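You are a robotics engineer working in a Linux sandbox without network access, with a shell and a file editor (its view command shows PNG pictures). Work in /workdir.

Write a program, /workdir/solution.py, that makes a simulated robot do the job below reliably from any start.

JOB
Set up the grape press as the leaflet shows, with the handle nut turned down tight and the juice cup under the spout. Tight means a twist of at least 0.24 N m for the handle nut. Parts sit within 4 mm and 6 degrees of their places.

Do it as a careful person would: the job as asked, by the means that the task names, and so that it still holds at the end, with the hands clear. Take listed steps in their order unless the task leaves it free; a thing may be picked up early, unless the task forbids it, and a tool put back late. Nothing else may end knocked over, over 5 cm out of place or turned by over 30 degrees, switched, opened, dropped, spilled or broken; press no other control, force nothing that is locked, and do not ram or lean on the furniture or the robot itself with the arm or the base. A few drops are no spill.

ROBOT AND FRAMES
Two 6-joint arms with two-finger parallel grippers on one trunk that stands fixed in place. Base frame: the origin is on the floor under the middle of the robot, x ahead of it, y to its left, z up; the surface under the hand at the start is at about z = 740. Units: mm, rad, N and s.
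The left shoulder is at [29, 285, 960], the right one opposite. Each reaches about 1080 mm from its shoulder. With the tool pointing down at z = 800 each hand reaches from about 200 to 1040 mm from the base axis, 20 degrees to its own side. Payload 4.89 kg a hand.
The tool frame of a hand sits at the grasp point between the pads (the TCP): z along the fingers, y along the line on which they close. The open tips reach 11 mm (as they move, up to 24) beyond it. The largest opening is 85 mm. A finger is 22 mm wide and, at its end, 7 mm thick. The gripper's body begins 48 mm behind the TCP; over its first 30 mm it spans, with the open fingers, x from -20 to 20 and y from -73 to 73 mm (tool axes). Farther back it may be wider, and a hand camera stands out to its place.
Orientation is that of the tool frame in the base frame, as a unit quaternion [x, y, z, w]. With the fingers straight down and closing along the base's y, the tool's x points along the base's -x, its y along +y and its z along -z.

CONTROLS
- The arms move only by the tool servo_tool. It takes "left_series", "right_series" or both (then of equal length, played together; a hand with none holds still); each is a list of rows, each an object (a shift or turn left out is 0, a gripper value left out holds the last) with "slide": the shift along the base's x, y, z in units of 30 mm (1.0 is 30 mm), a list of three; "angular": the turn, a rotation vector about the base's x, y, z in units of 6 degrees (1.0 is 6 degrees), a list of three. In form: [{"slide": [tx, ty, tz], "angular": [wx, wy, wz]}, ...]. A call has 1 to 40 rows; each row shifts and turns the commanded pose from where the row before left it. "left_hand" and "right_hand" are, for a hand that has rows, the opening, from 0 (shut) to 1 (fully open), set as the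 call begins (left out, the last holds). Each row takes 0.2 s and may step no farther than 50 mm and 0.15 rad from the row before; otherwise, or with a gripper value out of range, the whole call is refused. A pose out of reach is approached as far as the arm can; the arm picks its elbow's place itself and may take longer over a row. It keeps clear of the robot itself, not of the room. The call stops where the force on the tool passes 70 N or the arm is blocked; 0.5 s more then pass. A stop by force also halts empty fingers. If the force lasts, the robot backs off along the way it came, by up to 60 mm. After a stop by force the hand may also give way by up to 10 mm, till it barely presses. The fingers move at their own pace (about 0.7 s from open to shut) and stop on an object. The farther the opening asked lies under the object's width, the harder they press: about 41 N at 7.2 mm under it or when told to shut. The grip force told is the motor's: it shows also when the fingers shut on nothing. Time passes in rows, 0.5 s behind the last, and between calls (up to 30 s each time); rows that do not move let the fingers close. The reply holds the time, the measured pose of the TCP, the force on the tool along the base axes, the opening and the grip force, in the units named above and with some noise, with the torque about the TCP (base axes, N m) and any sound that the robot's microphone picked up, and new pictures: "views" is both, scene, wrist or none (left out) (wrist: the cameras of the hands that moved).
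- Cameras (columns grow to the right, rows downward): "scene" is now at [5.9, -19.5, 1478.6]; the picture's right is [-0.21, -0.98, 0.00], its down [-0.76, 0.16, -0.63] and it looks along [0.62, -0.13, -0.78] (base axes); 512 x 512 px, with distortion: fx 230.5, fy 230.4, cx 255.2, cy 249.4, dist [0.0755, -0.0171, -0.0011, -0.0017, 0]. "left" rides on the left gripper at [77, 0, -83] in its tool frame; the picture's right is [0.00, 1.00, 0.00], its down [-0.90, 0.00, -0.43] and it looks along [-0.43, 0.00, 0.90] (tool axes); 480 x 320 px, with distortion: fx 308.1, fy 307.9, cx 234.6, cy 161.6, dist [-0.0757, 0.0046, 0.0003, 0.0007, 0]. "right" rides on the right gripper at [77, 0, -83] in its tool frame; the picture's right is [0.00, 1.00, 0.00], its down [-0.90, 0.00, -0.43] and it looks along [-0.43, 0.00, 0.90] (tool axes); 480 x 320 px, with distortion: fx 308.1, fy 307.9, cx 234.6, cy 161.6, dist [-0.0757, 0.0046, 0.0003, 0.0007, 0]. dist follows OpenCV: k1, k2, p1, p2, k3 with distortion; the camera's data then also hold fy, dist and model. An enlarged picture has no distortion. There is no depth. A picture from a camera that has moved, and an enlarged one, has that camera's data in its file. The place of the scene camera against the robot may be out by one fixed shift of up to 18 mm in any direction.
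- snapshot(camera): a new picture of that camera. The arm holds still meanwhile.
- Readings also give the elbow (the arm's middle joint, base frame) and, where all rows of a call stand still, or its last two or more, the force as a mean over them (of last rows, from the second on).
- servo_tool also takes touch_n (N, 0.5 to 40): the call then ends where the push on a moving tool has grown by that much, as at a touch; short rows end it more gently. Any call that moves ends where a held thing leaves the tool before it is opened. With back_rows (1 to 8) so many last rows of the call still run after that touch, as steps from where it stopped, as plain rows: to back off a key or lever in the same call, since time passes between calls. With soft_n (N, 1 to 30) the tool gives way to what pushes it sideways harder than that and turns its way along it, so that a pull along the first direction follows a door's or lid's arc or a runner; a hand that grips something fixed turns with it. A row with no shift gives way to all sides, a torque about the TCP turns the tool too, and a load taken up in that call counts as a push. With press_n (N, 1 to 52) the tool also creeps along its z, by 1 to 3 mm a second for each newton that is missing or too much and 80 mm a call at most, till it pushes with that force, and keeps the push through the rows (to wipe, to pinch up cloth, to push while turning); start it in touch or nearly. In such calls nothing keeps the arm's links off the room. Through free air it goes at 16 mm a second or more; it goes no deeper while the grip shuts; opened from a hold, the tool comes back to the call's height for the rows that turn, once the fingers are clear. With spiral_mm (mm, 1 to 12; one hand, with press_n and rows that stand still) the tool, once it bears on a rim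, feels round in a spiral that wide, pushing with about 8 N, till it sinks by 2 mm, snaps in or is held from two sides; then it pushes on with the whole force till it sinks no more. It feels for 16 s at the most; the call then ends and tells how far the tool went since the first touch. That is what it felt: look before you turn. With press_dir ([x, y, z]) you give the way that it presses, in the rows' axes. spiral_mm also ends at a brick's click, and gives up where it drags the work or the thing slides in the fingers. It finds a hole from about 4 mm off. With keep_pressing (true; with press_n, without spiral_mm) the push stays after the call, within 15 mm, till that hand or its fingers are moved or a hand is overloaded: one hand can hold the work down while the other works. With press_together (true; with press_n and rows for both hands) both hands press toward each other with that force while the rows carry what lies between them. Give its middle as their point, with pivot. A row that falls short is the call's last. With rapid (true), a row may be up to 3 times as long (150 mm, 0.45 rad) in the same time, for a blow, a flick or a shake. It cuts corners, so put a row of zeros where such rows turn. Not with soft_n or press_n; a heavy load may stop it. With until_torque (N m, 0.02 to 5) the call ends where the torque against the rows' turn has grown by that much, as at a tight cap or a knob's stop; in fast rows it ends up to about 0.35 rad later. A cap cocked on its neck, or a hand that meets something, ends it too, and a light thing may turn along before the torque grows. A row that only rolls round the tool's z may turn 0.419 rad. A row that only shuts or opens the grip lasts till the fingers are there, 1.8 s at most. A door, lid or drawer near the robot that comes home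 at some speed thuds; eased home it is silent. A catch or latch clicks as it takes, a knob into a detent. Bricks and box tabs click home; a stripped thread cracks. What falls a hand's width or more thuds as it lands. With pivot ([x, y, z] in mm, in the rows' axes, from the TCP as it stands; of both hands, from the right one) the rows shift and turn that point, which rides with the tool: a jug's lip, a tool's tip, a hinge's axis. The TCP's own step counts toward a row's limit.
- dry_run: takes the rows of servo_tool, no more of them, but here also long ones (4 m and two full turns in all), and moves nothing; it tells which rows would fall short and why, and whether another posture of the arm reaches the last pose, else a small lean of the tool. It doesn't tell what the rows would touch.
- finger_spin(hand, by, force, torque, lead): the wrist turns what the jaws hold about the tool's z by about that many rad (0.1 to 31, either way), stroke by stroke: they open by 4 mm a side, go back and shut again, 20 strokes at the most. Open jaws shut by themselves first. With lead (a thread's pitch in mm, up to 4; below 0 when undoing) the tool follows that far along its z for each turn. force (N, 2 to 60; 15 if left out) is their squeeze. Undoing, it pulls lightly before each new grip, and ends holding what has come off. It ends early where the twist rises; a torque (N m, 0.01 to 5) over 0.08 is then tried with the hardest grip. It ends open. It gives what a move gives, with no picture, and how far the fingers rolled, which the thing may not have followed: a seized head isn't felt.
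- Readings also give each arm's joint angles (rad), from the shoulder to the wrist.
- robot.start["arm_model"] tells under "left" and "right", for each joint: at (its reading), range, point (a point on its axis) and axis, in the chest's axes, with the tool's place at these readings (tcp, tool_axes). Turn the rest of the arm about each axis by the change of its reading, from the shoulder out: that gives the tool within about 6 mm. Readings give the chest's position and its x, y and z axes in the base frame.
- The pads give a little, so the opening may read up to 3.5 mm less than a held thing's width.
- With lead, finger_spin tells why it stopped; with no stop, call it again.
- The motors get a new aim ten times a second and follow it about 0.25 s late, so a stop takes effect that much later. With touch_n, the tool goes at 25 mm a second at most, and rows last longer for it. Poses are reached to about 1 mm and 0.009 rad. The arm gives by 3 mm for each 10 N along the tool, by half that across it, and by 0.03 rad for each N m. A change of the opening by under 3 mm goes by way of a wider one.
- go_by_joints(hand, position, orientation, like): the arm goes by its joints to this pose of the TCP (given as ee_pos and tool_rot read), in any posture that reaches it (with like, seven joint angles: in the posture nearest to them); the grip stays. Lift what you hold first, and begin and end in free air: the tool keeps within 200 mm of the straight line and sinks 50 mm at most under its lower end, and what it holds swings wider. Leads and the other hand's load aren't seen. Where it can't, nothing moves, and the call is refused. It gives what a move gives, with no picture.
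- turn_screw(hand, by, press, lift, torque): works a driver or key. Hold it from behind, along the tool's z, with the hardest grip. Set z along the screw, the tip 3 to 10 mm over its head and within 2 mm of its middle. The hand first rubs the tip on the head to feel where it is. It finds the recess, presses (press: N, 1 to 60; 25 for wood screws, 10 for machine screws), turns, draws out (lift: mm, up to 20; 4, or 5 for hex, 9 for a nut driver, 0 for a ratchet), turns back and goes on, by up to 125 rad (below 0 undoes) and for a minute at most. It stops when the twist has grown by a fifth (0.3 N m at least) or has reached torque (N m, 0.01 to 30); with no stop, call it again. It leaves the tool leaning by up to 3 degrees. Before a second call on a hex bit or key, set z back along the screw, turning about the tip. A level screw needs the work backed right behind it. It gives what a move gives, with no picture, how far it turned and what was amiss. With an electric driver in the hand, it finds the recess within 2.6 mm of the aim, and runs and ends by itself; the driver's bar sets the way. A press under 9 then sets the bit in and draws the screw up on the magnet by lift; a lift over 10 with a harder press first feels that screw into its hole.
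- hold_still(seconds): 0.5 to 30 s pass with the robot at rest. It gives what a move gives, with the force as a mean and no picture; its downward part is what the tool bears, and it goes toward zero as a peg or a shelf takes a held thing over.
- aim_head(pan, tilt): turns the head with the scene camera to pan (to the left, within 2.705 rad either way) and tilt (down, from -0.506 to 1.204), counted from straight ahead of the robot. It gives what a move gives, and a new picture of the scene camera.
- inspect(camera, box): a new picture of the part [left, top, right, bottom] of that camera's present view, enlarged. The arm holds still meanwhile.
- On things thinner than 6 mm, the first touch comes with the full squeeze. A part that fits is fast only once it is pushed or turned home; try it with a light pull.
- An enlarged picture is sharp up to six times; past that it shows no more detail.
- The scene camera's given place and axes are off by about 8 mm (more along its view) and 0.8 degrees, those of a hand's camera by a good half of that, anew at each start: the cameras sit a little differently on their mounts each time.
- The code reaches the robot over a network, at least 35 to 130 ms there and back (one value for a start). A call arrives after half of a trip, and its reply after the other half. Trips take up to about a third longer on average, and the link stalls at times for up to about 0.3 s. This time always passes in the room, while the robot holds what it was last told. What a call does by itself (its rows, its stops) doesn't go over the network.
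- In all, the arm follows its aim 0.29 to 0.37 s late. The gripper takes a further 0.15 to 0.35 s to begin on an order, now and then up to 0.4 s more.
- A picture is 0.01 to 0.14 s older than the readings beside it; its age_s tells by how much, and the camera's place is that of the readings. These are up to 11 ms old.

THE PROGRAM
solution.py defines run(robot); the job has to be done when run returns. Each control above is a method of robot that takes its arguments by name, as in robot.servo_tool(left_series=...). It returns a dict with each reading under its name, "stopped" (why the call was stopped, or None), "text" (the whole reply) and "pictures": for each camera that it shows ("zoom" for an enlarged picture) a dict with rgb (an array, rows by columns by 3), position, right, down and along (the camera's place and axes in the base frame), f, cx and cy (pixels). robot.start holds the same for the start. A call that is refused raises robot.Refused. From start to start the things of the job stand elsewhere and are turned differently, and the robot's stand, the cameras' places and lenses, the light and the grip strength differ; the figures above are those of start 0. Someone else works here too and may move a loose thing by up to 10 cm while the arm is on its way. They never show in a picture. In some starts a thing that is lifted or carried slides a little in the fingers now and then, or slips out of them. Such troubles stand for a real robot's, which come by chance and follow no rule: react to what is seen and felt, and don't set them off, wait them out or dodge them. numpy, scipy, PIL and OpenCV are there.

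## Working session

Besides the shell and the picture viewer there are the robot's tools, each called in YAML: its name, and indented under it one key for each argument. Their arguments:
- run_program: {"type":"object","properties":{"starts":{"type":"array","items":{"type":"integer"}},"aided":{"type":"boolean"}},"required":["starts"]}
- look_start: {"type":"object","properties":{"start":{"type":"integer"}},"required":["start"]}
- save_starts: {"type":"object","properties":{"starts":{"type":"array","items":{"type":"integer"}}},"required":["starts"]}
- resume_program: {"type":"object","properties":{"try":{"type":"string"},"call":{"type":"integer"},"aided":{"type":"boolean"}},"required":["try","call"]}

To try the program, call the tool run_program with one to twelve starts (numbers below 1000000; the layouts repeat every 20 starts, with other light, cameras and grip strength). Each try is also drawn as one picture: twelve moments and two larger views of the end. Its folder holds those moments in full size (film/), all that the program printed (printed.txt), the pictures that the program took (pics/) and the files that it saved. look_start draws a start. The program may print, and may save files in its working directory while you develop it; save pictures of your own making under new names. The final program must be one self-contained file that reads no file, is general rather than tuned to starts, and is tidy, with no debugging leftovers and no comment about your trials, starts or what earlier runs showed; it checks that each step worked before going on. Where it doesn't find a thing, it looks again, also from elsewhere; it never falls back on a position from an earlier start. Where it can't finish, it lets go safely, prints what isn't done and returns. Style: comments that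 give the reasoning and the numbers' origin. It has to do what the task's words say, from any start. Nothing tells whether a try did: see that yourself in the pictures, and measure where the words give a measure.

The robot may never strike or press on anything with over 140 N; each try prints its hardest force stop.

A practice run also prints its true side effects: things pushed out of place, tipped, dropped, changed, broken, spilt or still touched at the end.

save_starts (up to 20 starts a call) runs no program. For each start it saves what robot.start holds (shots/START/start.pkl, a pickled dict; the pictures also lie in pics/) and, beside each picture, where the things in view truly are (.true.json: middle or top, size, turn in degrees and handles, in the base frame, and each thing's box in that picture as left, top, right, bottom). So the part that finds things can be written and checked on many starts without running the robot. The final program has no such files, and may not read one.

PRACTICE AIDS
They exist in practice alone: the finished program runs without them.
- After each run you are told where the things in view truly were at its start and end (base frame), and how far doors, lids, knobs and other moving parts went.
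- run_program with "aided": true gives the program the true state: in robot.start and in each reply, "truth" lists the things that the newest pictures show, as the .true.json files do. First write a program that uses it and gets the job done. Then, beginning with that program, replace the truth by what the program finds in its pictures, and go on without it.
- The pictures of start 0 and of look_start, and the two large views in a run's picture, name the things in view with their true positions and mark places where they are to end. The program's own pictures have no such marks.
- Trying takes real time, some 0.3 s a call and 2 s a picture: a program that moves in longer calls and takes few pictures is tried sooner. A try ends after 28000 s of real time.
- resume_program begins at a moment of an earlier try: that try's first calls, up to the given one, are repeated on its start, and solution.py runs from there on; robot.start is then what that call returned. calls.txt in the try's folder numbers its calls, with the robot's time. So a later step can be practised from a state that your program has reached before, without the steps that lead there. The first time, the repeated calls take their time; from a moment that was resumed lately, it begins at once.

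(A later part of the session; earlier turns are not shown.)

```bash
cd /workdir && cat src/30_parts.py
```

```text
# ---------------------------------------------------------------- the parts

class Kind:
    """What a part looks like. Its own frame lies in the middle of its underside.

    It is made of tiers, which are cones (bottom, top, radius there, radius there, bore), and of
    boxes (half length, half width, top). edges show from anywhere above, the face points have
    its colour, and period is its symmetry in yaw (0: round)."""

    def __init__(self, name, colour, face, tiers=(), boxes=(), edges=None, period=0):
        self.name, self.colour, self.face = name, colour, face.points
        self.tiers, self.boxes, self.period = tiers, boxes, period
        tops = [rim(radius, top) for _, top, _, radius, _ in tiers]
        self.edges = joined(tops + [rim(tier[4], tier[1]) for tier in tiers[-1:]] + [edges] * bool(edges))
        self.radius = float(np.hypot(*self.edges.points[:, :2].T).max())
        self.height = max([tier[1] for tier in tiers] + [box[2] for box in boxes])

    def hull(self):
        """Points on its outside, under 20 mm apart."""
        rims = [circle(r, z, int(r / 2) + 4).points for bottom, top, low, high, bore in self.tiers
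                for r in np.arange(max(low, high), bore, -19) for z in (bottom, top)]
        faces = [[(x, y, z)] for length, width, top in self.boxes for y in (-width, width)
                 for x in np.linspace(-length, length, int(length / 10) + 2)
                 for z in np.linspace(0, top, int(top / 20) + 2)]
        return np.vstack(rims + faces)

    def contains(self, points):
        """Which points lie in it by over 0.3 mm."""
        x, y, z = np.moveaxis(points, -1, 0)
        r, inside = np.hypot(x, y), np.zeros(x.shape, bool)
        for bottom, top, low, high, bore in self.tiers:
            depth = np.interp(z, (bottom, top), (low, high)) - r
            inside |= (z > bottom + 0.3) & (z < top - 0.3) & (depth > 0.3) & (depth < high - bore - 0.3)
        return inside

    def outline(self, eye):
        """The edges that show from this point of its own frame, with its sides' contours."""
        parts = [self.edges]
        for bottom, top, low, high, _ in self.tiers:
            parts.append(rim(low, bottom))
            aside = np.degrees(np.arccos(min(1.0, high / np.hypot(*eye[:2]))))
            for u in (way(bearing(eye) + aside), way(bearing(eye) - aside)):
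                if top - bottom > 10 and aside:
                    parts.append(line(low * u + bottom * UP, high * u + top * UP, int(top - bottom) // 3))
        outline = joined(parts)
        rays = unit(eye - outline.points)[:, None] * np.arange(1.0, 150.0)[:, None]
        return outline[~self.contains(outline.points[:, None] + rays).any(1)]


class Bar(Kind):
    """A part that is one box with rounded edges."""

    def outline(self, eye):
        half = np.array(self.boxes[0]) / (1, 1, 2)
        eye = eye - half[2] * UP
        parts = []
        for i, j, k in ((0, 1, 2), (1, 2, 0), (2, 0, 1)):
            for signs in ((1, 1), (1, -1), (-1, 1), (-1, -1)):
                # An edge makes a contour where just one of its two faces shows; the rounding
                # draws the contour in toward the hidden face.
                shown = [sign * eye[axis] > half[axis] for axis, sign in zip((j, k), signs)]
                if shown[0] != shown[1]:
                    middle = np.zeros(3)
                    middle[[j, k]] = signs * half[[j, k]]
                    towards = unit((eye - middle)[[j, k]])
                    out = np.array([-towards[1], towards[0]])
                    middle[[j, k]] += ROUNDING * (out * np.sign(out @ signs) - signs)
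                    along = np.eye(3)[i] * (half[i] - ROUNDING)
                    parts.append(line(middle - along, middle + along, int(10 + half[i] / 8)))
        return joined(parts).placed(half[2] * UP)


def rim(radius, z):
    return circle(radius, z, int(12 + radius))


ROUNDING = 2.5
STAVE = Bar("oak stave", "oak", line((-13, 0, STAVE_L), (13, 0, STAVE_L), 3),
            boxes=[(STAVE_W / 2, STAVE_T / 2, STAVE_L)],
            edges=rectangle(STAVE_W - 0.2, STAVE_T - 0.2, STAVE_L), period=180)


def rack_kind(slots):
    """The rack with staves in these slots; its base is 206 by 92."""
    base = [line((-103, 46 * s, RACK_TOP), (103, 46 * s, RACK_TOP), 16)
            + line((103 * s, -46, RACK_TOP), (103 * s, 46, RACK_TOP), 8) for s in (1, -1)]
    tops = [STAVE.edges.placed([x, y, RACK_FLOOR]) for x, y in slots]
    face = Outline(*[np.vstack([STAVE.face + (x, y, RACK_FLOOR) for x, y in slots])] * 2)
    return Kind("stave rack", "oak", face, boxes=[(103, 46, RACK_TOP)], edges=joined(base + tops), period=180)


NUT_ARM = 54.3      # from the hub's middle to a ball's
STRAINER = Kind("strainer disc", "steel", circle(32, 3), [(0, 3, 47, 47, 6.6), (3, 24, 12, 12, 6.6)])
PLATE = Kind("pressing plate", "oak", circle(38, 15), [(0, 15.2, 47, 47, 6.4), (15.2, 61.4, 12.8, 12.8, 6.4)])
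HOOP = Kind("basket hoop", "red", circle(60, 23), [(0, 23, 72, 68, 52.7)])
SPACER = Kind("oak spacer", "oak", circle(16, 30), [(0, 30, 24, 24, 7.8)])
WASHER = Kind("thrust washer", "brass", circle(13, 8), [(0, 8, 18, 18, 7.2)])
CUP = Kind("juice cup", "cream", circle(24.6, 42, 12) + circle(15, 42, 36), [(0, 42.2, 22.8, 26, 23.3)])
NUT = Kind("handle nut", "red", line((-60, 0, 16), (-8, 0, 16), 8) + line((8, 0, 16), (60, 0, 16), 8),
           [(0, 22, 15, 15, 6.2)], [(NUT_ARM + 8, 8, 19)],
           joined([line((18 * s, y, 11), (46 * s, y, 11), 6) for s in (1, -1) for y in (-5, 5)]
                  + [circle(8, 11, 12)[circle(8, 11, 12).points[:, 0] * s > -5].placed([NUT_ARM * s, 0, 0])
                     for s in (1, -1)]), 180)
RACK = rack_kind(RACK_SLOTS)


class Sighting:
    """A part seen at place (the middle of its underside), turned by yaw."""

    def __init__(self, kind, place, yaw, quality=1.0):
        self.kind, self.place, self.yaw, self.quality = kind, place, yaw, quality

    def hull(self, margin=0.0):
        """Points round it, that much farther out."""
        points = self.kind.hull()
        points[:, :2] *= 1 + margin / self.kind.radius
        return points @ rot(self.yaw).T + self.place

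    def solids(self):
        return ([solid(self.place, max(low, high), bottom, top, bore)
                 for bottom, top, low, high, bore in self.kind.tiers]
                + [solid(self.place, 0, 0, top, 0, self.yaw, half) for *half, top in self.kind.boxes])


def unhidden(pic, points, balls):
    """Which points the camera sees past these balls, which are grown to close their gaps."""
    rays, centres = points - pic.p, balls[:, :3] - pic.p
    depth = unit(rays) @ centres.T
    aside = np.sqrt(np.maximum((centres ** 2).sum(1) - depth ** 2, 0))
    before = (depth > 30) & (depth < np.linalg.norm(rays, axis=1)[:, None] + 8)
    return ~(before & (aside < balls[:, 3] + 4)).any(1)


def locate(pic, kind, place, R, leeway, reach=3.0, pivot=None):
    """Fits a part's pose to its edges. Gives its place, its axes and the share of edges seen.

    leeway is how far it may be shifted along its own axes and turned about them, through pivot;
    reach is how far off its edges may lie, in mm."""
    pivot = place if pivot is None else pivot
    outline = kind.outline(R.T @ (pic.p - place))
    if pic.balls is not None:
        outline = outline[unhidden(pic, outline.points @ R.T + place, pic.balls)]
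    leeway = np.array(leeway, float)
    free = leeway > 0

    def pose(numbers):
        x = np.zeros(6)
        x[free] = numbers
        turn = Rotation.from_rotvec(R @ x[3:], degrees=True).as_matrix()
        return pivot + turn @ (place - pivot) + R @ x[:3], turn @ R

    reaches = np.maximum(2.0, np.array([reach, reach / 2, reach / 4, 0.5]) / pic.pixel(place + R[:, 2] * kind.height / 2))
    x, share = fit(pic, lambda x: outline.placed(*pose(x)), np.zeros(free.sum()), leeway[free], reaches)
    return *pose(x), share


def locate_held(pic, kind, place, R, tcp):
    """As locate, for a part in the fingers: it may have slid down or swung about the pads."""
    if kind is STAVE:
        return locate_held_stave(pic, place, R)
    # The hoop is pinched on its sloping rim, which tips it sideways by some 5 degrees.
    rolls = (0, 6, -6) if kind is HOOP else (0,)
    leeway = (2, 1, 4, 4 if kind is HOOP else 1, 2, 1 * bool(kind.period))
    fits = []
    for slide, roll, swing in product((0, -5, -10), rolls, (0, -5, 5)):
        turn = Rotation.from_rotvec(R @ (roll, swing, 0), degrees=True).as_matrix()
        guess = tcp + turn @ (place - tcp) + slide * UP
        fits.append(locate(pic, kind, guess, turn @ R, leeway, 4, tcp))

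    # From one view a swing with a slide looks much like no change. A part hangs under the pads
    # and seldom swings, so such a pose has to match clearly better to be believed.
    def belief(found):
        seen, turned, share = found
        swing = np.degrees(abs(turned[:, 2] @ R[:, 0]))
        return share - 0.005 * np.linalg.norm(seen - place) - 0.03 * swing

    return max(fits, key=belief)


def locate_held_stave(pic, place, R):
    """The camera sees a held stave edge-on: its top tells the slide, and its foot the swing."""
    heights = np.arange(-30, STAVE_L + 20, 0.25)
    lines = np.array([[(-STAVE_W / 2, y, z) for z in heights] for y in (-2.5, 0, 2.5)])
    uv, middle = pic.project(lines @ R.T + place), len(heights) // 2
    rows, tone = uv[1, :, 1], sample(pic.tone, uv)
    # Its top face is unevenly lit, but oak has much less blue than the wall or the leaflet.
    blue = tone[:, middle:, 2].max(0)
    top = middle + np.argmax(blue > 0.6 * blue.max() + 0.4 * blue[0])
    # Its foot may show against more oak, but the wood's own grain has slopes under 8.
    slope = np.linalg.norm(np.gradient(tone, rows, axis=1), axis=2).max(0)
    foot = middle - np.argmax(slope[middle::-1] > 8)
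    foot -= np.argmax(slope[foot::-1][:10])
    pads = place + (STAVE_L - 10) * R[:, 2]
    corners = np.array([[0.7 - STAVE_W / 2, 0, 0.7], [STAVE_W / 2 - 1.8, 0, STAVE_L]])     # rounded

    def pose(slide, swing):
        turn = Rotation.from_rotvec(swing * R[:, 1], degrees=True).as_matrix()
        return pads + turn @ (place - pads) - slide * R[:, 2], turn @ R

    def misses(x):
        seen, turned = pose(*x)
        return pic.project(corners @ turned.T + seen)[:, 1] - rows[[foot, top]]

    slide, swing = least_squares(misses, np.zeros(2)).x
    # The pads hold its last 20 mm, so anything beyond these bounds is not the stave.
    return *pose(slide, swing), float(-3 < slide < 17 and abs(swing) < 12)


def refine(pic, kind, place, yaw, reach=3.0):
    """Fits a standing part's place. The quality is the share of its edges and colour seen."""
    place, R, share = locate(pic, kind, place, rot(yaw), (2, 2, 0, 0, 0, 2 * bool(kind.period)), reach)
    colour = pic.share_of(kind.colour, kind.face @ R.T + place)
    return Sighting(kind, place, bearing(R[:, 0]), share * min(1.0, colour / 0.7))


def find(top, kind, level, count=3):
    """The best sightings of this kind on a map, standing at that height."""
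    face, _ = top.level(top.pic.colour(kind.colour), level + kind.face[0, 2])
    # Between two yaws the outermost edge moves by two cells.
    turns = int(np.ceil(kind.period / np.degrees(2 * top.cell / kind.radius))) or 1
    best, best_yaw = np.zeros(face.shape), np.zeros(face.shape)
    for yaw in np.arange(turns) * kind.period / turns:
        R = rot(yaw)
        score = (np.maximum(top.match(kind.edges.placed(level * UP, R)), 0)
                 * top.gather(face, kind.face @ R.T, 1 / len(kind.face)))
        best_yaw[score > best] = yaw
        best = np.maximum(best, score)
    found = []
    for score, xy in top.peaks(best, count, min(kind.radius, 30)):
        if score > 0.2:
            yaw = best_yaw[np.all(top.xy == xy, axis=-1)][0]
            found.append(refine(top.pic, kind, np.r_[xy, level], yaw, 2.0))
            found[-1].quality = np.sqrt(found[-1].quality * score)
    return sorted(found, key=lambda sighting: -sighting.quality)
```

```bash
cd /workdir && cat src/35_room.py src/40_arm.py
```

```text
# ---------------------------------------------------------------- the room

def tip_reach(opening):
    """How far the finger tips stand beyond the TCP: they swing on links 57 mm long."""
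    return np.sqrt(57.1 ** 2 - (opening / 2 - 4.9) ** 2) - 33


def gripper_balls(opening):
    """Balls (x, y, z, radius) in the tool frame that fill the gripper and its camera."""
    half, tip = opening / 2, tip_reach(opening)
    swing = np.radians(41.2) - np.arcsin((half - 4.9) / 57.1)
    heel, joint = (half + 8, tip - 43), (half + 25.8, tip - 50)
    elbow = (30.6 + 31.8 * np.cos(swing - 0.13), -83 + 31.8 * np.sin(swing - 0.13))
    balls = [(10, half + y, tip - z, 1) for y in (1, 6) for z in (1, 12, 24, 36)]
    for a, b, x, radius in ((heel, joint, 5, 6.5), (joint, elbow, 7.5, 6.5), (heel, (12.7, -76.6), 14, 6)):
        balls += [(x, y, z, radius) for y, z in np.linspace(a, b, 4)]
    balls += [(10, 8, -59, 11), (10, 22, -59, 11), (15, 22, -82, 16)]
    balls = np.vstack([np.array(balls) * (sx, sy, 1, 1) for sx in (1, -1) for sy in (1, -1)])
    body = [(0, 0, z, 41) for z in (-115, -145, -175, -205)]
    cable_box = [(-53, y, z, 3) for y in (-14, -5, 5, 14) for z in (-86, -115)]
    return np.vstack([balls, body, cable_box, [(84, 0, -97, 19), (58, 0, -110, 14)]])


def solid(place, radius, bottom, top, bore=0.0, yaw=0.0, half=(0.0, 0.0)):
    """An upright box of these half sizes, widened by radius; heights count from place."""
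    return [*place[:2], np.radians(yaw), *half, radius, bore, place[2] + bottom, place[2] + top]


class Room:
    """Where the press and the parts stand, and what has been fitted so far."""

    def __init__(self, ring):
        self.foot = np.r_[ring[:2], ring[2] - RING]     # the table under the spindle
        self.spout = 180.0                              # its bearing from the spindle
        self.things = []                                # every part that no hand holds

    def solids(self, without=()):
        out = way(self.spout)
        solids = [solid(self.foot, PAN_R + 2, 45, RING, RING_IN), solid(self.foot, RING_IN, 45, FLOOR),
                  solid(self.foot, 6, FLOOR, TIP),
                  solid(self.foot + 105 * out, 6, 52, 68, 0, self.spout, (16, 0))]
        solids += [solid(self.foot + 100 * way(self.spout + a), 19, 0, 60) for a in (60, 180, 300)]
        for thing in self.things:
            if thing not in without:
                solids += thing.solids()
        return np.array(solids)

    def clearance(self, balls, solids):
        """The least gap between the balls and the solids, the table and the leaflet."""
        x, y, yaw, half_x, half_y, radius, bore, bottom, top = solids.T
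        dx, dy, z = balls[:, :1] - x, balls[:, 1:2] - y, balls[:, 2:3]
        along, across = dx * np.cos(yaw) + dy * np.sin(yaw), dy * np.cos(yaw) - dx * np.sin(yaw)
        out = np.hypot(np.maximum(np.abs(along) - half_x, 0), np.maximum(np.abs(across) - half_y, 0))
        beside = np.maximum(out - radius, bore - out)
        gap = np.hypot(np.maximum(beside, 0), np.maximum(np.maximum(z - top, bottom - z), 0)).min(1)
        high = balls[:, 2] - self.foot[2]
        # The leaflet's foot is 180 to 200 mm behind the spindle, and it leans back by over 1 in 5.
        leaflet = 165 + 0.2 * high + (balls[:, :3] - self.foot) @ way(self.spout)
        return float((np.minimum(gap, np.minimum(high, leaflet)) - balls[:, 3]).min())


# ---------------------------------------------------------------- the arms

class Hold:
    """How a part sits in a hand. It is upright when the tool has this lean and roll; then its
    own frame lies at offset (ahead, left, up) from the TCP."""

    def __init__(self, kind, width, lean, offset, roll=0.0):
        self.kind, self.width, self.lean, self.roll = kind, width, lean, roll
        self.offset = np.array(offset, float)

    def seen_at(self, pose, place, R):
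        """The hold in which the part has this place and these axes at this tool pose."""
        to_hand = rot(*pose[3:]).T
        x, y, z = to_hand @ R[:, 2]
        lean, roll = np.degrees([np.arcsin(x), np.arctan2(y, z)])
        offset = rot(0, lean, roll) @ to_hand @ (place - pose[:3])
        return Hold(self.kind, self.width, lean, offset, roll)

    def tool(self, place, heading):
        """The tool pose that has the part upright at this place."""
        return np.r_[place - rot(heading) @ self.offset, heading, self.lean, self.roll]

    def part(self, pose):
        """The part's place and axes at this tool pose."""
        R = rot(*pose[3:]) @ rot(0, self.lean, self.roll).T
        return pose[:3] + R @ self.offset, R

    def point(self):
        """The part's place in the tool frame."""
        return (rot(0, self.lean, self.roll) @ DOWN).T @ self.offset


class Hand:
    """One arm: its pose, its reach, its moves and its camera."""

    def __init__(self, link, name):
        self.link, self.name = link, name
        self.side = 1 if name == "left" else -1
        self.mount, self.cast = np.zeros(6), None
        self.room = self.foot = self.hold = None    # foot: the room's, as this hand measures it
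        start = link.reply
        # The pose reading lies a constant millimetre or so off the frame of the camera's places.
        self.bias = np.zeros(3)
        now = self.pose()
        self.bias = start["pictures"][name]["position"] - now[:3] - axes(now) @ CAMERA

    # Link lengths from robot.start["arm_model"].
    SHOULDER, UPPER, FORE, OFFSET, WRIST, TOOL = (60.0, 420.0, 960.0), 425.0, 392.0, 127.0, 100.0, 242.0

    def read(self, what):
        return self.link.reply[f"{self.name}_{what}"]

    def pose(self):
        R = Rotation.from_quat(self.read("tool_rot")).as_matrix()
        pose = np.r_[self.read("ee_pos") + self.bias, angles(R)]
        middle = self.azimuth(pose)
        pose[3] = middle + wrap(pose[3] - middle)       # the wrist cannot pass the far side
        return pose

    def shoulder(self):
        return np.array(self.SHOULDER) * (1, self.side, 1)

    def azimuth(self, point):
        """The heading of the arm's plane when the wrist is over that point."""
        out = point[:3] - self.shoulder()
        return bearing(out) + self.side * np.degrees(
            np.arcsin(min(1.0, self.OFFSET / np.hypot(*out[:2]))))

    def links(self, pose):
        """The reach to spare at this pose, and points along the wrist and the forearm."""
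        z = axes(pose)[:, 2]
        wrist = pose[:3] - self.TOOL * z
        ahead = way(self.azimuth(wrist))
        across = np.cross(UP, ahead)
        knuckle = wrist - self.WRIST * unit(np.cross(z, across))
        end = knuckle + self.side * self.OFFSET * across
        span = np.linalg.norm(end - self.shoulder())
        bend = np.arccos(np.clip((self.FORE ** 2 + span ** 2 - self.UPPER ** 2)
                                 / (2 * self.FORE * span), -1, 1))
        back = unit(self.shoulder() - end)
        forearm = np.cos(bend) * back + np.sin(bend) * np.cross(across, back)
        points = [wrist, knuckle, (knuckle + end) / 2, end, end + 90 * forearm, end + 180 * forearm]
        return self.UPPER + self.FORE - span, np.array(points)

    def spare(self, pose):
        return self.links(pose)[0]

    def balls(self, pose, opening):
        """Balls that fill the gripper and the wrist (58 mm round its axes) at this pose."""
        tool, arm = gripper_balls(opening), self.links(pose)[1]
        return np.vstack([np.c_[tool[:, :3] @ axes(pose).T + pose[:3], tool[:, 3]],
                          np.c_[arm, np.full(len(arm), 58.0)]])

    def reaches(self, pose, spare=6.0):
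        # The last joint turns 175 degrees either way from the arm's plane.
        return self.spare(pose) > spare and abs(pose[3] - self.azimuth(pose)) < 160

    def drawn_in(self, pose):
        """The pose, up to 20 mm nearer to the shoulder if the arm would be at full stretch."""
        pull = np.clip(1.1 * (8 - self.spare(pose)), 0, 20)
        return np.r_[pose[:3] - pull * way(self.azimuth(pose)), pose[3:]]

    def travel(self, goal, opening=None):
        """Goes to the goal by the shortest route that is in reach and keeps clear of the room."""
        start, room, hold = self.pose(), self.room, self.hold
        width = hold.width if hold else max(self.read("width"), opening or 0)
        solids, hull = room.solids(), hold.kind.hull() if hold else None
        spare = min(6.0, self.spare(start) - 2)

        def gap(pose, headroom=0.0):
            if not self.reaches(pose, spare):
                return -np.inf
            balls = self.balls(pose, width)
            if hold:
                place, R = hold.part(pose)
                balls = np.vstack([balls, np.c_[hull @ R.T + place, np.zeros(len(hull))]])
            lowest = (balls[:, 2] - balls[:, 3]).min() - room.foot[2]
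            return min(room.clearance(balls, solids), lowest - headroom)

        # Level legs keep 12 mm off what is known and 80 mm over the table, for what is not;
        # upright legs may stay as close as their ends are.
        headroom = 68.0 if apart(start, goal) > 60 else 0.0
        close = [min(gap(end) - 1, 5.0) for end in (start, goal)]
        routes = [[start, start, goal, goal]]
        for z in np.r_[start[2], goal[2], np.arange(min(start[2], goal[2]) + 25, TABLE + 480, 25)]:
            up, over = (self.drawn_in(raised(end, z - end[2])) for end in (start, goal))
            routes.append([start, up, over, goal])
            routes += [[start, up, np.r_[(room.foot + 150 * way(a))[:2], z, turned], over, goal]
                       for a in range(0, 360, 45) for turned in (goal[3:], (start + goal)[3:] / 2)]
        routes.sort(key=lambda route: np.linalg.norm(np.diff(route, axis=0)[:, :3], axis=1).sum())
        for route in routes:
            if (all(gap(pose, headroom) > 12 for pose in route[1:-1])
                    and all(gap(pose, headroom) > 12 for pose in steps(route[1:-1], 15, 6))
                    and all(gap(pose) > least for leg, least in zip((route[:2], route[-2:]), close)
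                            for pose in steps(leg, 10, 6))):
                return self.must(self.move(*route[1:], step=30 if hold else 45, opening=opening))
        raise Trouble(f"the {self.name} arm has no clear way to {np.round(goal[:3])}")

    def servo(self, rows, opening=None, **options):
        """Plays rows of (shift in mm, turn in degrees); gives why it stopped, or None."""
        series = [{"slide": [float(v) / 30 for v in shift], "angular": [float(v) / 6 for v in turn]}
                  for shift, turn in rows]
        if opening is not None:
            options[f"{self.name}_hand"] = float(np.clip(opening / 85, 0, 1))
        for i in range(0, len(series), 40):
            reply = self.link.call("servo_tool", **{f"{self.name}_series": series[i:i + 40]},
                                   **options)
            if self.hold and self.read("width") < self.hold.width - PAD_GIVE:
                raise Trouble("the fingers have closed on less than they held")
            if reply["stopped"]:
                return reply["stopped"]
        return None

    def move(self, *poses, step=40.0, **options):
        """Goes through the poses on straight lines, and lets the arm come to rest."""
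        rows = []
        for leg in zip([self.pose(), *poses], poses):
            path = steps(leg, step, 7.0)
            if np.abs(leg[1] - leg[0]).max() > 0.01:
                # The arm lags by a row and a half; a still row keeps it from cutting the corner.
                rows += [(b[:3] - a[:3], turn_between(a, b)) for a, b in zip(path, path[1:])] + [STILL]
        return self.servo(rows + [STILL], **options)

    def settle(self, goal, point=np.zeros(3), within=0.5):
        """Corrects the pose till that point of the tool is where the goal has it.

        A move lands about 1 mm and half a degree off, so smaller turns are not worth making."""
        for _ in range(5):
            now = self.pose()
            turn = turn_between(now, goal)
            miss = goal[:3] + axes(goal) @ point - now[:3] - axes(now) @ point
            if np.linalg.norm(turn) > 0.8:
                self.move(goal)
            elif np.hypot(*miss[:2]) > within or abs(miss[2]) > 2 * within:
                self.servo([(0.8 * miss, np.zeros(3)), STILL])
            else:
                return

    def shift(self, by, step=20.0, **options):
        count = max(1, int(np.ceil(np.linalg.norm(by) / step)))
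        return self.servo([(np.asarray(by) / count, np.zeros(3))] * count + [STILL], **options)

    def must(self, stopped):
        if stopped:
            raise Trouble(f"the {self.name} arm was stopped: {stopped}")

    def look(self, points=None):
        """A picture; with points, enlarged on the part of the view that holds them."""
        pose, box = self.pose(), None
        if points is not None:
            view = dict(self.link.start["pictures"][self.name],
                        position=pose[:3] + axes(pose) @ CAMERA)
            view["right"], view["down"], view["along"] = (axes(pose) @ CAMERA_AXES).T
            box = zoom_box(Picture(view, self.mount), points)
        pic = Picture(self.link.picture(self.name, box), self.mount, self.cast)
        pic.balls = self.balls(pose, self.read("width"))
        return pic

    def grip(self, opening):
        """Sets the opening; the fingers take up to 1.4 s to start and to get there."""
        self.servo([STILL] * 4, opening=opening)
        return self.read("width")


STILL = (np.zeros(3), np.zeros(3))
PAD_GIVE = 4.5      # a held thing may read 3.5 mm too narrow, and its size is known to 1 mm
CAMERA_AXES = rot(0, CAMERA_TILT) @ rot(90)


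def turn_between(a, b):
    return Rotation.from_matrix(axes(b) @ axes(a).T).as_rotvec(degrees=True)


def steps(poses, length, angle):
    """The poses with more put between them, at most that length and angle apart."""
    path = [poses[0]]
    for a, b in zip(poses, poses[1:]):
        count = int(np.ceil(max(np.linalg.norm(b[:3] - a[:3]) / length,
                                np.linalg.norm(b[3:] - a[3:]) / angle, 1)))
        path += [a + (b - a) * (i + 1) / count for i in range(count)]
    return path


def zoom_box(pic, points):
    """The box with the picture's shape round these points; None if it would hardly enlarge."""
    size = np.array(pic.rgb.shape[1::-1], float)
    uv = np.clip(pic.project(points), 0, size)
    share = max(((uv.max(0) - uv.min(0) + 8) / size).max(), 1 / 5)
    if share > 0.85:
        return None
    corner = np.clip((uv.max(0) + uv.min(0) - share * size) / 2, 0, size * (1 - share))
    return [int(v) for v in (*corner, *(corner + share * size))]


def view_pose(target, distance, heading, slant):
    """The tool pose whose camera looks at the target, slant degrees off the vertical."""
    pose = np.array([0, 0, 0, heading, slant - CAMERA_TILT, 0.0])
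    R = axes(pose)
    pose[:3] = target - distance * (R @ CAMERA_AXES)[:, 2] - R @ CAMERA
    return pose


class Link:
    """The robot, with its newest readings."""

    def __init__(self, robot):
        self.robot, self.start, self.reply = robot, robot.start, robot.start

    def call(self, control, **arguments):
        try:
            reply = getattr(self.robot, control)(**arguments)
        except self.robot.Refused as refusal:
            raise Trouble(f"{control} was refused: {refusal}") from refusal
        if "left_ee_pos" in reply:
            self.reply = reply
        return reply

    def picture(self, camera, box=None):
        if box is None:
            return self.call("snapshot", camera=camera)["pictures"][camera]
        return self.call("inspect", camera=camera, box=box)["pictures"]["zoom"]
```

```bash
cd /workdir && cat src/50_survey.py src/70_run.py
```

```text
# ---------------------------------------------------------------- finding things

# A sighting's quality is the share of a part's edges and colour that show. A look-alike has up
# to half of them in a wide picture, and less in an enlarged one, where edges are told apart.
SURE, SURE_ENLARGED, POSSIBLE = 0.7, 0.55, 0.4


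class Scout:
    """Both hands, and what their cameras have found out about the room."""

    def __init__(self, robot):
        self.link = Link(robot)
        self.hands = [Hand(self.link, "left"), Hand(self.link, "right")]
        self.busy = self.room = None
        self.loose = []         # the parts that wait to be fitted

    def add(self, thing):
        self.loose.append(thing)
        self.room.things.append(thing)

    def remove(self, thing):
        self.loose.remove(thing)
        self.room.things.remove(thing)

    def nearest_hand(self, place):
        return min(self.hands, key=lambda hand: apart(hand.shoulder(), place))

    def park(self, hand):
        """Takes the hand high up to its own side, out of the head camera's view of the table."""
        goal = np.array([420, hand.side * 520, TABLE + 360, 0, 0, 0.0])
        if hand.room:
            hand.travel(goal)
        else:
            hand.must(hand.move(raised(hand.pose(), max(0, goal[2] - hand.pose()[2])), goal))

    def use(self, hand):
        """Only one hand is at the press at a time."""
        if self.busy not in (None, hand):
            self.park(self.busy)
        self.busy = hand

    def view(self, hand, target, distance, turn=0.0, slant=20.0):
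        """Brings the camera to look at the target; a flatter view takes less reach."""
        heading = hand.azimuth(target) + turn
        while hand.spare(view_pose(target, distance, heading, slant)) < 25 and slant < 70:
            slant += 3
        self.use(hand)
        hand.travel(view_pose(target, distance, heading, slant), 85)

    def measure_press(self, hand, near):
        """Views the socket ring from several sides, which also calibrates the hand's camera.

        Views from far and near tell a shift of the camera from a turn."""
        pics, rings, half = [], [], 60
        for turn, slant, distance in ((0, 25, 370), (65, 45, 330), (0, 58, 330), (0, 55, 215),
                                      (-65, 45, 330), (-20, 25, 450)):
            if distance < 300 and not rings:
                break       # it is not safe to go near a thing that has not been measured
            self.view(hand, near, distance, turn, slant)
            pic = hand.look(circle(RING_OUT + half / 2 + 5, 0).points + near)
            ring = find_ring(pic, near, half)
            if ring is not None:
                pics.append(pic)
                rings.append(ring)
                near, half = np.r_[ring[:2], TABLE + RING], 15
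        if len(rings) < 3:
            raise Trouble(f"the socket ring showed in only {len(rings)} views")
        hand.mount, ring, miss = calibrate(pics, rings)
        if miss > 1.0:
            raise Trouble(f"the views of the socket ring differ by {miss:.1f} pixels")
        hand.foot = np.r_[ring[:2], ring[2] - RING]
        hand.cast = hand.look().cast        # the last view has much bare table in it
        return ring

    def pans(self):
        """Places where the head camera sees a pan; the head turns when those are used up."""
        for pan in (None, 0.0, -0.5, 0.5):
            for hand in self.hands:
                self.park(hand)
            if pan is not None:
                self.link.call("aim_head", pan=pan, tilt=0.75)
            yield from pan_candidates(Picture(self.link.picture("scene")))

    def find_press(self):
        for near in self.pans():
            self.room = self.hands[0].room = self.hands[1].room = Room(near)
            try:
                left = self.measure_press(self.hands[0], near)
                self.room.foot = self.hands[0].foot
                right = self.measure_press(self.hands[1], left[:3])
                break
            except Trouble as trouble:
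                print(f"Press: {trouble}; looking again.")
        else:
            raise Trouble("the press was not found")
        self.room.foot = np.mean([hand.foot for hand in self.hands], 0)
        # The sockets give the yaw up to a tenth of a turn; the spout and three feet settle it.
        yaw = left[3] + wrap(right[3] - left[3], 36) / 2
        pic = self.busy.look()
        marks = np.vstack([line((100, 0, 62), (SPOUT_R, 0, 60), 6).points]
                          + [[105 * way(a) + 4 * UP] * 2 for a in (60, 180, 300)])
        self.room.spout = max(yaw + np.arange(0, 360, 36),
                              key=lambda a: pic.share_of("red", marks @ rot(a).T + self.room.foot))

    def look_closely(self, hand, guess):
        """Finds the part within 25 mm of the guess in an enlarged picture, or gives None."""
        kind = guess.kind
        top = Map(hand.look(guess.hull(15)), guess.place, kind.radius + 25,
                  max(0.5, kind.radius / 80))
        return next(iter(find(top, kind, guess.place[2], 1)), None)

    def scan(self, hand, target, kinds, turn):
        """Looks down on the target for these kinds, and gives those that are still missing."""
        self.view(hand, target, 450, turn)
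        top, kinds = Map(hand.look(), target, 330, 1.5), list(kinds)
        for kind in dict.fromkeys(kinds):
            known = [thing for thing in self.room.things if thing.kind is kind]
            for seen in find(top, kind, standing_level(hand, kind), 3 + len(known)):
                if (kind not in kinds or seen.quality < POSSIBLE
                        or any(apart(seen.place, thing.place) < 15 for thing in self.room.things)):
                    continue
                if seen.quality < SURE:
                    seen = self.look_closely(hand, seen)
                    if not seen or seen.quality < SURE_ENLARGED:
                        continue
                kinds.remove(kind)
                self.add(seen)
        return kinds

    def survey(self, kinds, near=None):
        """Looks near that place and then over all the table, till these kinds are found."""
        # A view covers some 600 by 350 mm beside the fingers; these overlap round the press.
        targets = [self.room.foot + (dx, dy, 0) for dx, dy in (
            (-150, -130), (30, -180), (-150, 130), (10, 270), (-150, -300), (-150, 300))]
        if near is not None:
            targets.insert(0, np.r_[near[:2], self.room.foot[2]])
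        for turn in (0, 45, -45):
            for target in targets:
                hand = self.hands[int(target[1] < self.room.foot[1])]
                try:
                    kinds = self.scan(hand, target, kinds, turn - hand.azimuth(target))
                except Trouble as trouble:
                    print(f"Survey: {trouble}; looking from elsewhere.")
                if not kinds:
                    return
        raise Trouble("not found: " + ", ".join(kind.name for kind in kinds))

    def find_staves(self):
        """Looks straight at the rack: seen in part, it can be mistaken by one row of slots."""
        rack = next(thing for thing in self.loose if thing.kind is RACK)
        hand = self.nearest_hand(rack.place)
        self.view(hand, rack.place + 60 * UP, 430)
        again = find(Map(hand.look(), rack.place, 190, 1.5), RACK, hand.foot[2])
        if again and again[0].quality > SURE_ENLARGED:
            rack.place, rack.yaw = again[0].place, again[0].yaw
        for x, y in RACK_SLOTS:
            self.add(Sighting(STAVE, rack.place + rot(rack.yaw) @ (x, y, RACK_FLOOR), rack.yaw))
        return hand


def standing_level(hand, kind):
    """The height of a waiting part's underside, as this hand measures heights."""
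    return hand.foot[2] + (RACK_FLOOR if kind is STAVE else 0.0)


def run(robot):
    job = Job(robot)
    try:
        job.work()
        print("The press is set up.")
    except Trouble as trouble:
        print(f"Stopped: {trouble}. Not done: {', '.join(job.todo)}.")
    try:
        job.leave()
    except Trouble as trouble:
        print(f"The hand could not be taken away: {trouble}.")
```

```bash
cd /workdir && cat src/60_job.py
```

```text
# ---------------------------------------------------------------- the job

# The spindle rises through a part while it is lowered, so the hand leans out of its way, the
# more the deeper the part goes. The offsets put the pads' middle on the part's axis (on the
# hoop's rim) and leave about 2 mm under the finger tips.
GRIPS = {STRAINER: Hold(STRAINER, 24, 43, (9, 0, -30)), PLATE: Hold(PLATE, 26, 41, (9, 0, -54)),
         SPACER: Hold(SPACER, 48, 32, (8, 0, -28)), WASHER: Hold(WASHER, 36, 6, (2, 0, -24.5)),
         NUT: Hold(NUT, 30, 8, (2, 0, -28)), STAVE: Hold(STAVE, 10, 36, (7, 0, -112)),
         HOOP: Hold(HOOP, 18, 36, (7, 61, -32)), CUP: Hold(CUP, 52, 36, (8, 0, -36))}

# Each level is the top of the part below; the nut hangs on the thread 10 mm over its seat.
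PLATE_SEAT, SPACER_SEATS, WASHER_SEAT, NUT_SEAT, THREAD = 84, (146, 176), 206, 214, 224
HOOP_SEAT = FLOOR + STAVE_L - 20        # its groove is 20 mm deep
CUP_R = SPOUT_R + 2.5                   # the spout's mouth ends just short of the cup's middle
TIGHT = 0.55                            # N m: the task's 0.24 and six times the reading's noise

# Rounded edges guide a part in from 1.5 mm off, and each move lands up to 1 mm off by chance:
# so the middle is tried twice, and then these places (ahead, left) round it.
PROBES = [(0, 0), (0, 0), (2, 0), (-2, 0), (0, 1.5), (0, -1.5), (4, 0), (-4, 0)]
TRIES = 8


class Seat:
    """Where a part belongs: at offset from the press's foot.

    It is brought in rise mm higher, and meets what guides it mouth mm over the seat."""

    def __init__(self, kind, offset, mouth, rise, headings=range(0, 360, 10)):
        self.kind, self.offset, self.mouth, self.rise = kind, offset, mouth, rise
        self.headings = headings


def on_spindle(kind, level):
    return Seat(kind, level * UP, TIP - level, TIP + 16 - level)


def socket(angle):
    """A stave comes in over those that stand, where the camera also sees all of it."""
    return Seat(STAVE, SOCKET_R * way(angle) + FLOOR * UP, RING - FLOOR, STAVE_L + 15,
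                (angle + 90, angle - 90))


class Job(Scout):
    def __init__(self, robot):
        super().__init__(robot)
        self.todo = ["strainer", "pressing plate", "staves", "hoop", "spacers", "washer",
                     "handle nut", "cup"]
        self.origin = None      # the part that was last reached for, as it stood
        self.heading = 0.0      # and the hand's heading then
        self.lost = False       # whether that part has to be looked for
        self.shunned = []       # (part, heading) where the hand met something unknown

    # -------------------------------------------------------- picking

    def best_heading(self, hand, grip, place, headings, opening, rise, without=()):
        """Of these headings, the one with most room for the hand, and its merit in mm."""
        solids, best = self.room.solids(without), (-np.inf, None)
        middle = hand.azimuth(place)
        for heading in middle + wrap(np.array(headings) - middle):
            pose = grip.tool(place, heading)
            if abs(heading - middle) > 135 or not hand.reaches(raised(pose, rise)):
                continue
            balls = hand.balls(pose, opening)
            if self.room.clearance(balls, solids) < -0.5:
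                continue
            # Room round the gripper's body and reach to spare count up to a point, and a
            # straight wrist settles the rest.
            body = balls[np.linalg.norm(balls[:, :3] - pose[:3], axis=1) > 45]
            merit = (min(self.room.clearance(body, solids), 25) - abs(heading - middle) / 15
                     + min(hand.spare(raised(pose, rise)), 100) / 5)
            best = max(best, (merit, heading), key=lambda option: option[0])
        return best

    def pick_plan(self, hand, thing):
        """The merit, heading and opening for picking this part; a wide opening forgives more."""
        grip, period = GRIPS[thing.kind], thing.kind.period
        bad = [heading for part, heading in self.shunned if part is thing and not period]
        headings = [heading for heading in thing.yaw + np.arange(0, 360, period or 10)
                    if all(abs(wrap(heading - other)) > 35 for other in bad)]
        for opening in grip.width + np.array([14] if thing.kind is STAVE else [26, 12]):
            merit, heading = self.best_heading(hand, grip, thing.place, headings, opening, 75,
                                               [thing])
            if heading is not None:
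                break
        return merit, heading, opening

    def put_plan(self, hand, grip, seat):
        """The merit and heading for putting a part in its seat."""
        return self.best_heading(hand, grip, hand.foot + seat.offset, seat.headings,
                                 grip.width + 12, seat.rise)

    def fetch(self, seat):
        """Lifts a part for this seat with the hand that does both ends of the trip best."""
        if self.lost:
            self.survey([self.origin.kind], self.origin.place)
            self.lost = False
        things = [thing for thing in self.loose if thing.kind is seat.kind]
        # The nearest stands in front of the others, so nothing hides it from the camera.
        for thing in sorted(things, key=lambda thing: thing.place[0]):
            merits = [min(self.pick_plan(hand, thing)[0],
                          self.put_plan(hand, GRIPS[seat.kind], seat)[0]) + 5 * (hand is self.busy)
                      for hand in self.hands]
            if max(merits) > -np.inf:
                hand = self.hands[np.argmax(merits)]
                self.grasp(hand, thing)
                return hand.must(hand.shift(30 * UP, step=10))
        self.shunned = []
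        raise Trouble("no hand has room to take it there")

    def grasp(self, hand, thing):
        """Measures the part from close by, comes down round it by feel and shuts the fingers."""
        kind, grip = thing.kind, GRIPS[thing.kind]
        _, heading, opening = self.pick_plan(hand, thing)
        if heading is None:
            raise Trouble("the hand has no room round it")
        self.origin, self.heading = thing, heading
        self.use(hand)
        # A leaning hand stands back, so that the fingers hide none of the part.
        back = (kind.radius + 5) * way(heading) * (grip.lean > 0)
        hand.travel(grip.tool(thing.place + 70 * UP - back, heading), opening)
        pic = hand.look(thing.hull(5))
        seen = refine(pic, kind, np.r_[thing.place[:2], standing_level(hand, kind)], thing.yaw, 4)
        seen = refine(pic, kind, seen.place, seen.yaw, 2)
        if seen.quality < 0.3:      # the bare table's grain matches a tenth of the edges
            self.remove(thing)
            self.lost = True
            raise Trouble("it is not where it was seen")
        thing.place, thing.yaw = seen.place, seen.yaw
        if kind.period:
            heading += wrap(seen.yaw - heading, kind.period)
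        goal = grip.tool(seen.place, heading)
        if hand.move(raised(goal, 55), step=20) or hand.move(goal, step=5, touch_n=6):
            self.shunned.append((thing, heading))
            raise Trouble(f"the hand met something {hand.pose()[2] - goal[2]:.0f} mm over it")
        hand.settle(goal, grip.point())
        width = hand.grip(0)
        self.remove(thing)
        if not -PAD_GIVE < width - grip.width < 2:
            self.lost = True
            hand.grip(opening)
            raise Trouble(f"the fingers shut to {width:.0f} mm, not to {grip.width} mm")
        hand.hold = grip.seen_at(hand.pose(), seen.place, np.eye(3))
        hand.hold.offset[1], hand.hold.roll = grip.offset[1], 0.0       # the pads centre it

    def release(self, hand, wider=12):
        hold, hand.hold = hand.hold, None
        hand.grip(hold.width + wider)

    def set_down(self, hand):
        """Puts the held part back where it stood."""
        with suppress(Trouble):
            hand.travel(hand.hold.tool(self.origin.place + 25 * UP, self.heading))
        hand.shift((self.room.foot[2] - hand.pose()[2]) * UP, step=4, touch_n=8)
        self.release(hand)
        hand.shift(35 * UP, step=10)
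        self.lost = True

    # -------------------------------------------------------- fitting

    def check_hold(self, hand):
        """Measures the part in the fingers, and gives the share of its edges that show."""
        hold, pose = hand.hold, hand.pose()
        seen, turned, share = locate_held(hand.look(), hold.kind, *GRIPS[hold.kind].part(pose),
                                          pose[:3])
        place, R = hold.part(pose)
        # Changes under 2 mm and 2 degrees are no more than the fit's own error.
        if share > SURE_ENLARGED and (np.linalg.norm(seen - place) > 2 or tilt(R.T @ turned) > 2):
            hand.hold = hold.seen_at(pose, seen, turned)
        return share

    def lower(self, hand, seat, heading):
        """Brings the held part into its seat by feel, and gives its height over the seat."""
        hold, place, over = hand.hold, hand.foot + seat.offset, seat.mouth + 4

        def height():
            return hold.part(hand.pose())[0][2] - place[2]

        # Dragging a part over a rim would turn it in the fingers, so it is lifted in between.
        for ahead, left in PROBES:
            goal = hold.tool(place + rot(heading) @ (ahead, left, over), heading)
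            if not hand.move(goal, step=5, touch_n=8):
                hand.settle(goal, hold.point())
                hand.shift((seat.mouth - 13 - over) * UP, step=2.5, touch_n=10)
            if height() < seat.mouth - 10:
                break
            hand.shift(5 * UP)
            over = height()
        else:
            raise Trouble(f"it bears on something {over - 5:.0f} mm over its seat")
        # The arm gives by 3 mm for 10 N, so aiming 5 mm too deep presses the part home.
        for _ in range(3):
            hand.shift(-(height() + 5) * UP, step=4, touch_n=12)
            if height() < 3:
                break
        return height()

    def put(self, hand, seat):
        _, heading = self.put_plan(hand, hand.hold, seat)
        if heading is not None:
            hand.travel(hand.hold.tool(hand.foot + seat.offset + seat.rise * UP, heading))
        # A stave that does not show well is still tried, as feeling for a socket does no harm.
        if heading is None or self.check_hold(hand) < 0.35 and seat.kind is not STAVE:
            self.set_down(hand)
            raise Trouble("it sits askew in the fingers")
        height = self.lower(hand, seat, heading)
        if seat.kind is HOOP:
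            # Its far side can rest on a stave while the near side is home.
            self.check_hold(hand)
            place, R = hand.hold.part(hand.pose())
            height = place[2] - hand.foot[2] - HOOP_SEAT
            if tilt(R) > 4:
                raise Trouble(f"it lies {tilt(R):.0f} degrees askew on the staves")
        # A part that is on the spindle falls the last bit by itself.
        if not -8 < height < (4 if seat.kind in (STAVE, HOOP) else 10):
            raise Trouble(f"it stops {height:.0f} mm over its seat")
        self.release(hand)
        self.room.things.append(Sighting(seat.kind, self.room.foot + seat.offset, heading))
        hand.shift(32 * UP, step=10)

    def sight(self, hand, kind, offset, slant=35):
        """Looks for a part at this offset from the press's foot, from up to three sides."""
        place = hand.foot + offset
        for turn in (0, 40, -40):
            self.view(hand, place + kind.height * UP, 300, turn, slant)
            seen = self.look_closely(hand, Sighting(kind, place, 0))
            if seen and seen.quality > POSSIBLE:
                return seen
        return None

    def recover(self, seat, start_over):
        """Frees the hand after trouble. Tells whether the part has fallen into its seat."""
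        hand = self.busy
        hold, hand.hold = hand.hold, None
        width = hand.grip(0) if hold else 0
        place = hold.part(hand.pose())[0] if hold else None
        hand.shift(30 * UP, step=5, touch_n=15)
        if width > 3:
            start_over |= width < hold.width - PAD_GIVE
            hand.hold, hold.width = hold, width
            if start_over:
                self.set_down(hand)
        elif hold:
            if apart(place, hand.foot + seat.offset) < 15:
                seen = self.sight(hand, seat.kind, seat.offset)
                if seen and apart(seen.place, hand.foot + seat.offset) < 3:
                    self.room.things.append(seen)
                    return True
            self.origin.place[:2], self.lost = place[:2], True
        return False

    def install(self, seat, put=None):
        """Fetches a part and fits it, and tries again where a check fails."""
        for attempt in range(TRIES):
            try:
                if not self.busy.hold:
                    self.fetch(seat)
                return (put or self.put)(self.busy, seat)
            except Trouble as trouble:
                print(f"{seat.kind.name}: {trouble}")
            with suppress(Trouble):
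                if self.recover(seat, start_over=attempt % 3 == 2):
                    return None
        raise Trouble(f"{TRIES} tries with the {seat.kind.name} failed")

    # -------------------------------------------------------- the nut and the cup

    def screw_down(self, hand, yaw):
        """Turns the nut by half turns till it holds the twist; gives the twist that was read."""
        # The grip takes in the hub at any height on the thread; the open tips clear the handle.
        low, high = (hand.foot + (NUT_SEAT + dz) * UP for dz in (29, 60))
        middle = hand.azimuth(hand.foot)
        # Over a far press the arm is at full stretch, so it draws back a little as it rises.
        high = hand.drawn_in(np.r_[high, middle, 0, 0])[:3]
        # The thread's 10 mm at a pitch of 1.5 are 14 half turns.
        for stroke in range(24):
            # A stroke ends 70 degrees past the wrist's middle, which leaves 80 for tightening.
            heading = middle + 60 + wrap(yaw - middle - 60, 180)
            goal = np.r_[low, heading, 0, 0]
            if stroke:
                hand.must(hand.move(np.r_[high, yaw, 0, 0], np.r_[high, heading, 0, 0]))
            else:
                hand.travel(np.r_[high, heading, 0, 0], 52)
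            hand.must(hand.move(goal, step=5, touch_n=8))
            hand.settle(goal)
            if not -PAD_GIVE < hand.grip(0) - GRIPS[NUT].width < 2:
                raise Trouble(f"the fingers shut to {hand.read('width'):.0f} mm on its hub")
            rows = int(np.ceil((heading - middle + 70) / 15))
            turn = (np.zeros(3), (middle - 70 - heading) / rows * UP)
            # Quick rows stop late, so they only go till the twist begins to rise.
            if hand.servo([turn] * rows + [STILL], press_n=4, until_torque=0.15):
                # Should the hub slip, the handle comes to bear on a finger after 30 degrees.
                for _ in range(20):
                    hand.must(hand.servo([(np.zeros(3), -2 * UP)] * 2 + [STILL] * 3))
                    if hand.read("ft_torque")[2] > TIGHT:
                        return hand.read("ft_torque")[2]
            yaw = hand.pose()[3]
            hand.grip(52)
        raise Trouble("it turns without getting tight")

    def tighten(self):
        hand, nut = self.nearest_hand(self.room.foot), self.room.things[-1]
        for _ in range(3):
            try:
                seen = self.sight(hand, NUT, (NUT_SEAT + THREAD) / 2 * UP, 20)
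                if not seen:
                    raise Trouble("it does not show on the spindle")
                nut.yaw = seen.yaw
                try:
                    twist = self.screw_down(hand, nut.yaw)
                finally:
                    nut.yaw = hand.pose()[3]
                    hand.grip(52)
                    hand.move(hand.drawn_in(raised(hand.pose(), 30)), step=10)
                # Seen at 45 degrees, a nut that is too high seems as far off the spindle.
                seen = self.sight(hand, NUT, NUT_SEAT * UP, 45)
                if not seen or apart(seen.place, hand.foot) > 3.5:
                    raise Trouble("it does not show down on the washer")
                nut.place, nut.yaw = seen.place, seen.yaw
                return print(f"The handle nut holds {twist:.2f} N m.")
            except Trouble as trouble:
                print(f"handle nut: {trouble}")
        raise Trouble("the handle nut could not be tightened")

    def slide_cup(self, hand, place):
        """Takes the cup from where it stands to that place, 3 mm over the table."""
        heading, out = hand.pose()[3], way(hand.pose()[3] + 180)
        hand.shift(-22 * UP, step=2, touch_n=5)
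        # Where the cup touches, it stands on the table, however far it has slid in the fingers.
        place = np.r_[place[:2], hand.hold.part(hand.pose())[0][2] + 4]
        hand.shift(4 * UP)
        goal = hand.hold.tool(place, heading)
        if hand.move(goal, step=4, touch_n=5):
            hand.shift(45 * out, step=5)
            raise Trouble("it met something on its way under the spout")
        hand.settle(goal, hand.hold.point())
        hand.shift(-10 * UP, step=2, touch_n=5)
        self.release(hand, 18)
        hand.shift(35 * out, step=10)
        hand.shift(40 * UP)

    def put_cup(self, hand, seat):
        """The spout hangs 10 mm over the cup's rim, so the cup comes in from the front."""
        _, heading = self.put_plan(hand, hand.hold, seat)
        if heading is None:
            raise Trouble("the hand has no room under the spout")
        place = hand.foot + seat.offset
        hand.travel(hand.hold.tool(place + 45 * way(self.room.spout) + 14 * UP, heading))
        for _ in range(4):
            self.slide_cup(hand, place)
            cup = Sighting(CUP, place, 0)
            self.add(cup)
            seen = self.sight(hand, CUP, seat.offset)
            if not seen:
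                self.remove(cup)
                self.origin, self.lost = cup, True
                raise Trouble("it does not show under the spout")
            # The picture is good to 1 mm, so 2.5 keeps within the task's 4.
            if apart(seen.place, place) < 2.5:
                return
            print(f"juice cup: it stands {apart(seen.place, place):.1f} mm off")
            cup.place = seen.place
            self.grasp(hand, cup)
        self.release(hand, 18)
        raise Trouble("it does not stay in its place")

    # -------------------------------------------------------- the leaflet's steps

    def work(self):
        self.find_press()
        self.survey([STRAINER, PLATE, RACK, HOOP, SPACER, SPACER, WASHER, NUT, CUP])
        stave_hand = self.find_staves()
        # The sockets that the hand by the rack finds hardest come first, while there is room.
        sockets = sorted((socket(self.room.spout + a) for a in range(18, 360, 36)),
                         key=lambda seat: self.put_plan(stave_hand, GRIPS[STAVE], seat)[0])
        for seats in ([on_spindle(STRAINER, FLOOR)], [on_spindle(PLATE, PLATE_SEAT)], sockets,
                      [Seat(HOOP, HOOP_SEAT * UP, 20, TIP + 16 - HOOP_SEAT)],
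                      [on_spindle(SPACER, level) for level in SPACER_SEATS],
                      [on_spindle(WASHER, WASHER_SEAT)]):
            for seat in seats:
                self.install(seat)
            self.todo.pop(0)
        self.install(on_spindle(NUT, THREAD))
        self.tighten()
        self.todo.pop(0)
        self.install(Seat(CUP, CUP_R * way(self.room.spout), 0, 60, [self.room.spout + 180]),
                     self.put_cup)
        self.todo.pop(0)

    def leave(self):
        """Sets down whatever is still held and takes the hand away."""
        hand = self.busy
        if hand and hand.hold:
            self.set_down(hand)
        if hand:
            self.park(hand)
```

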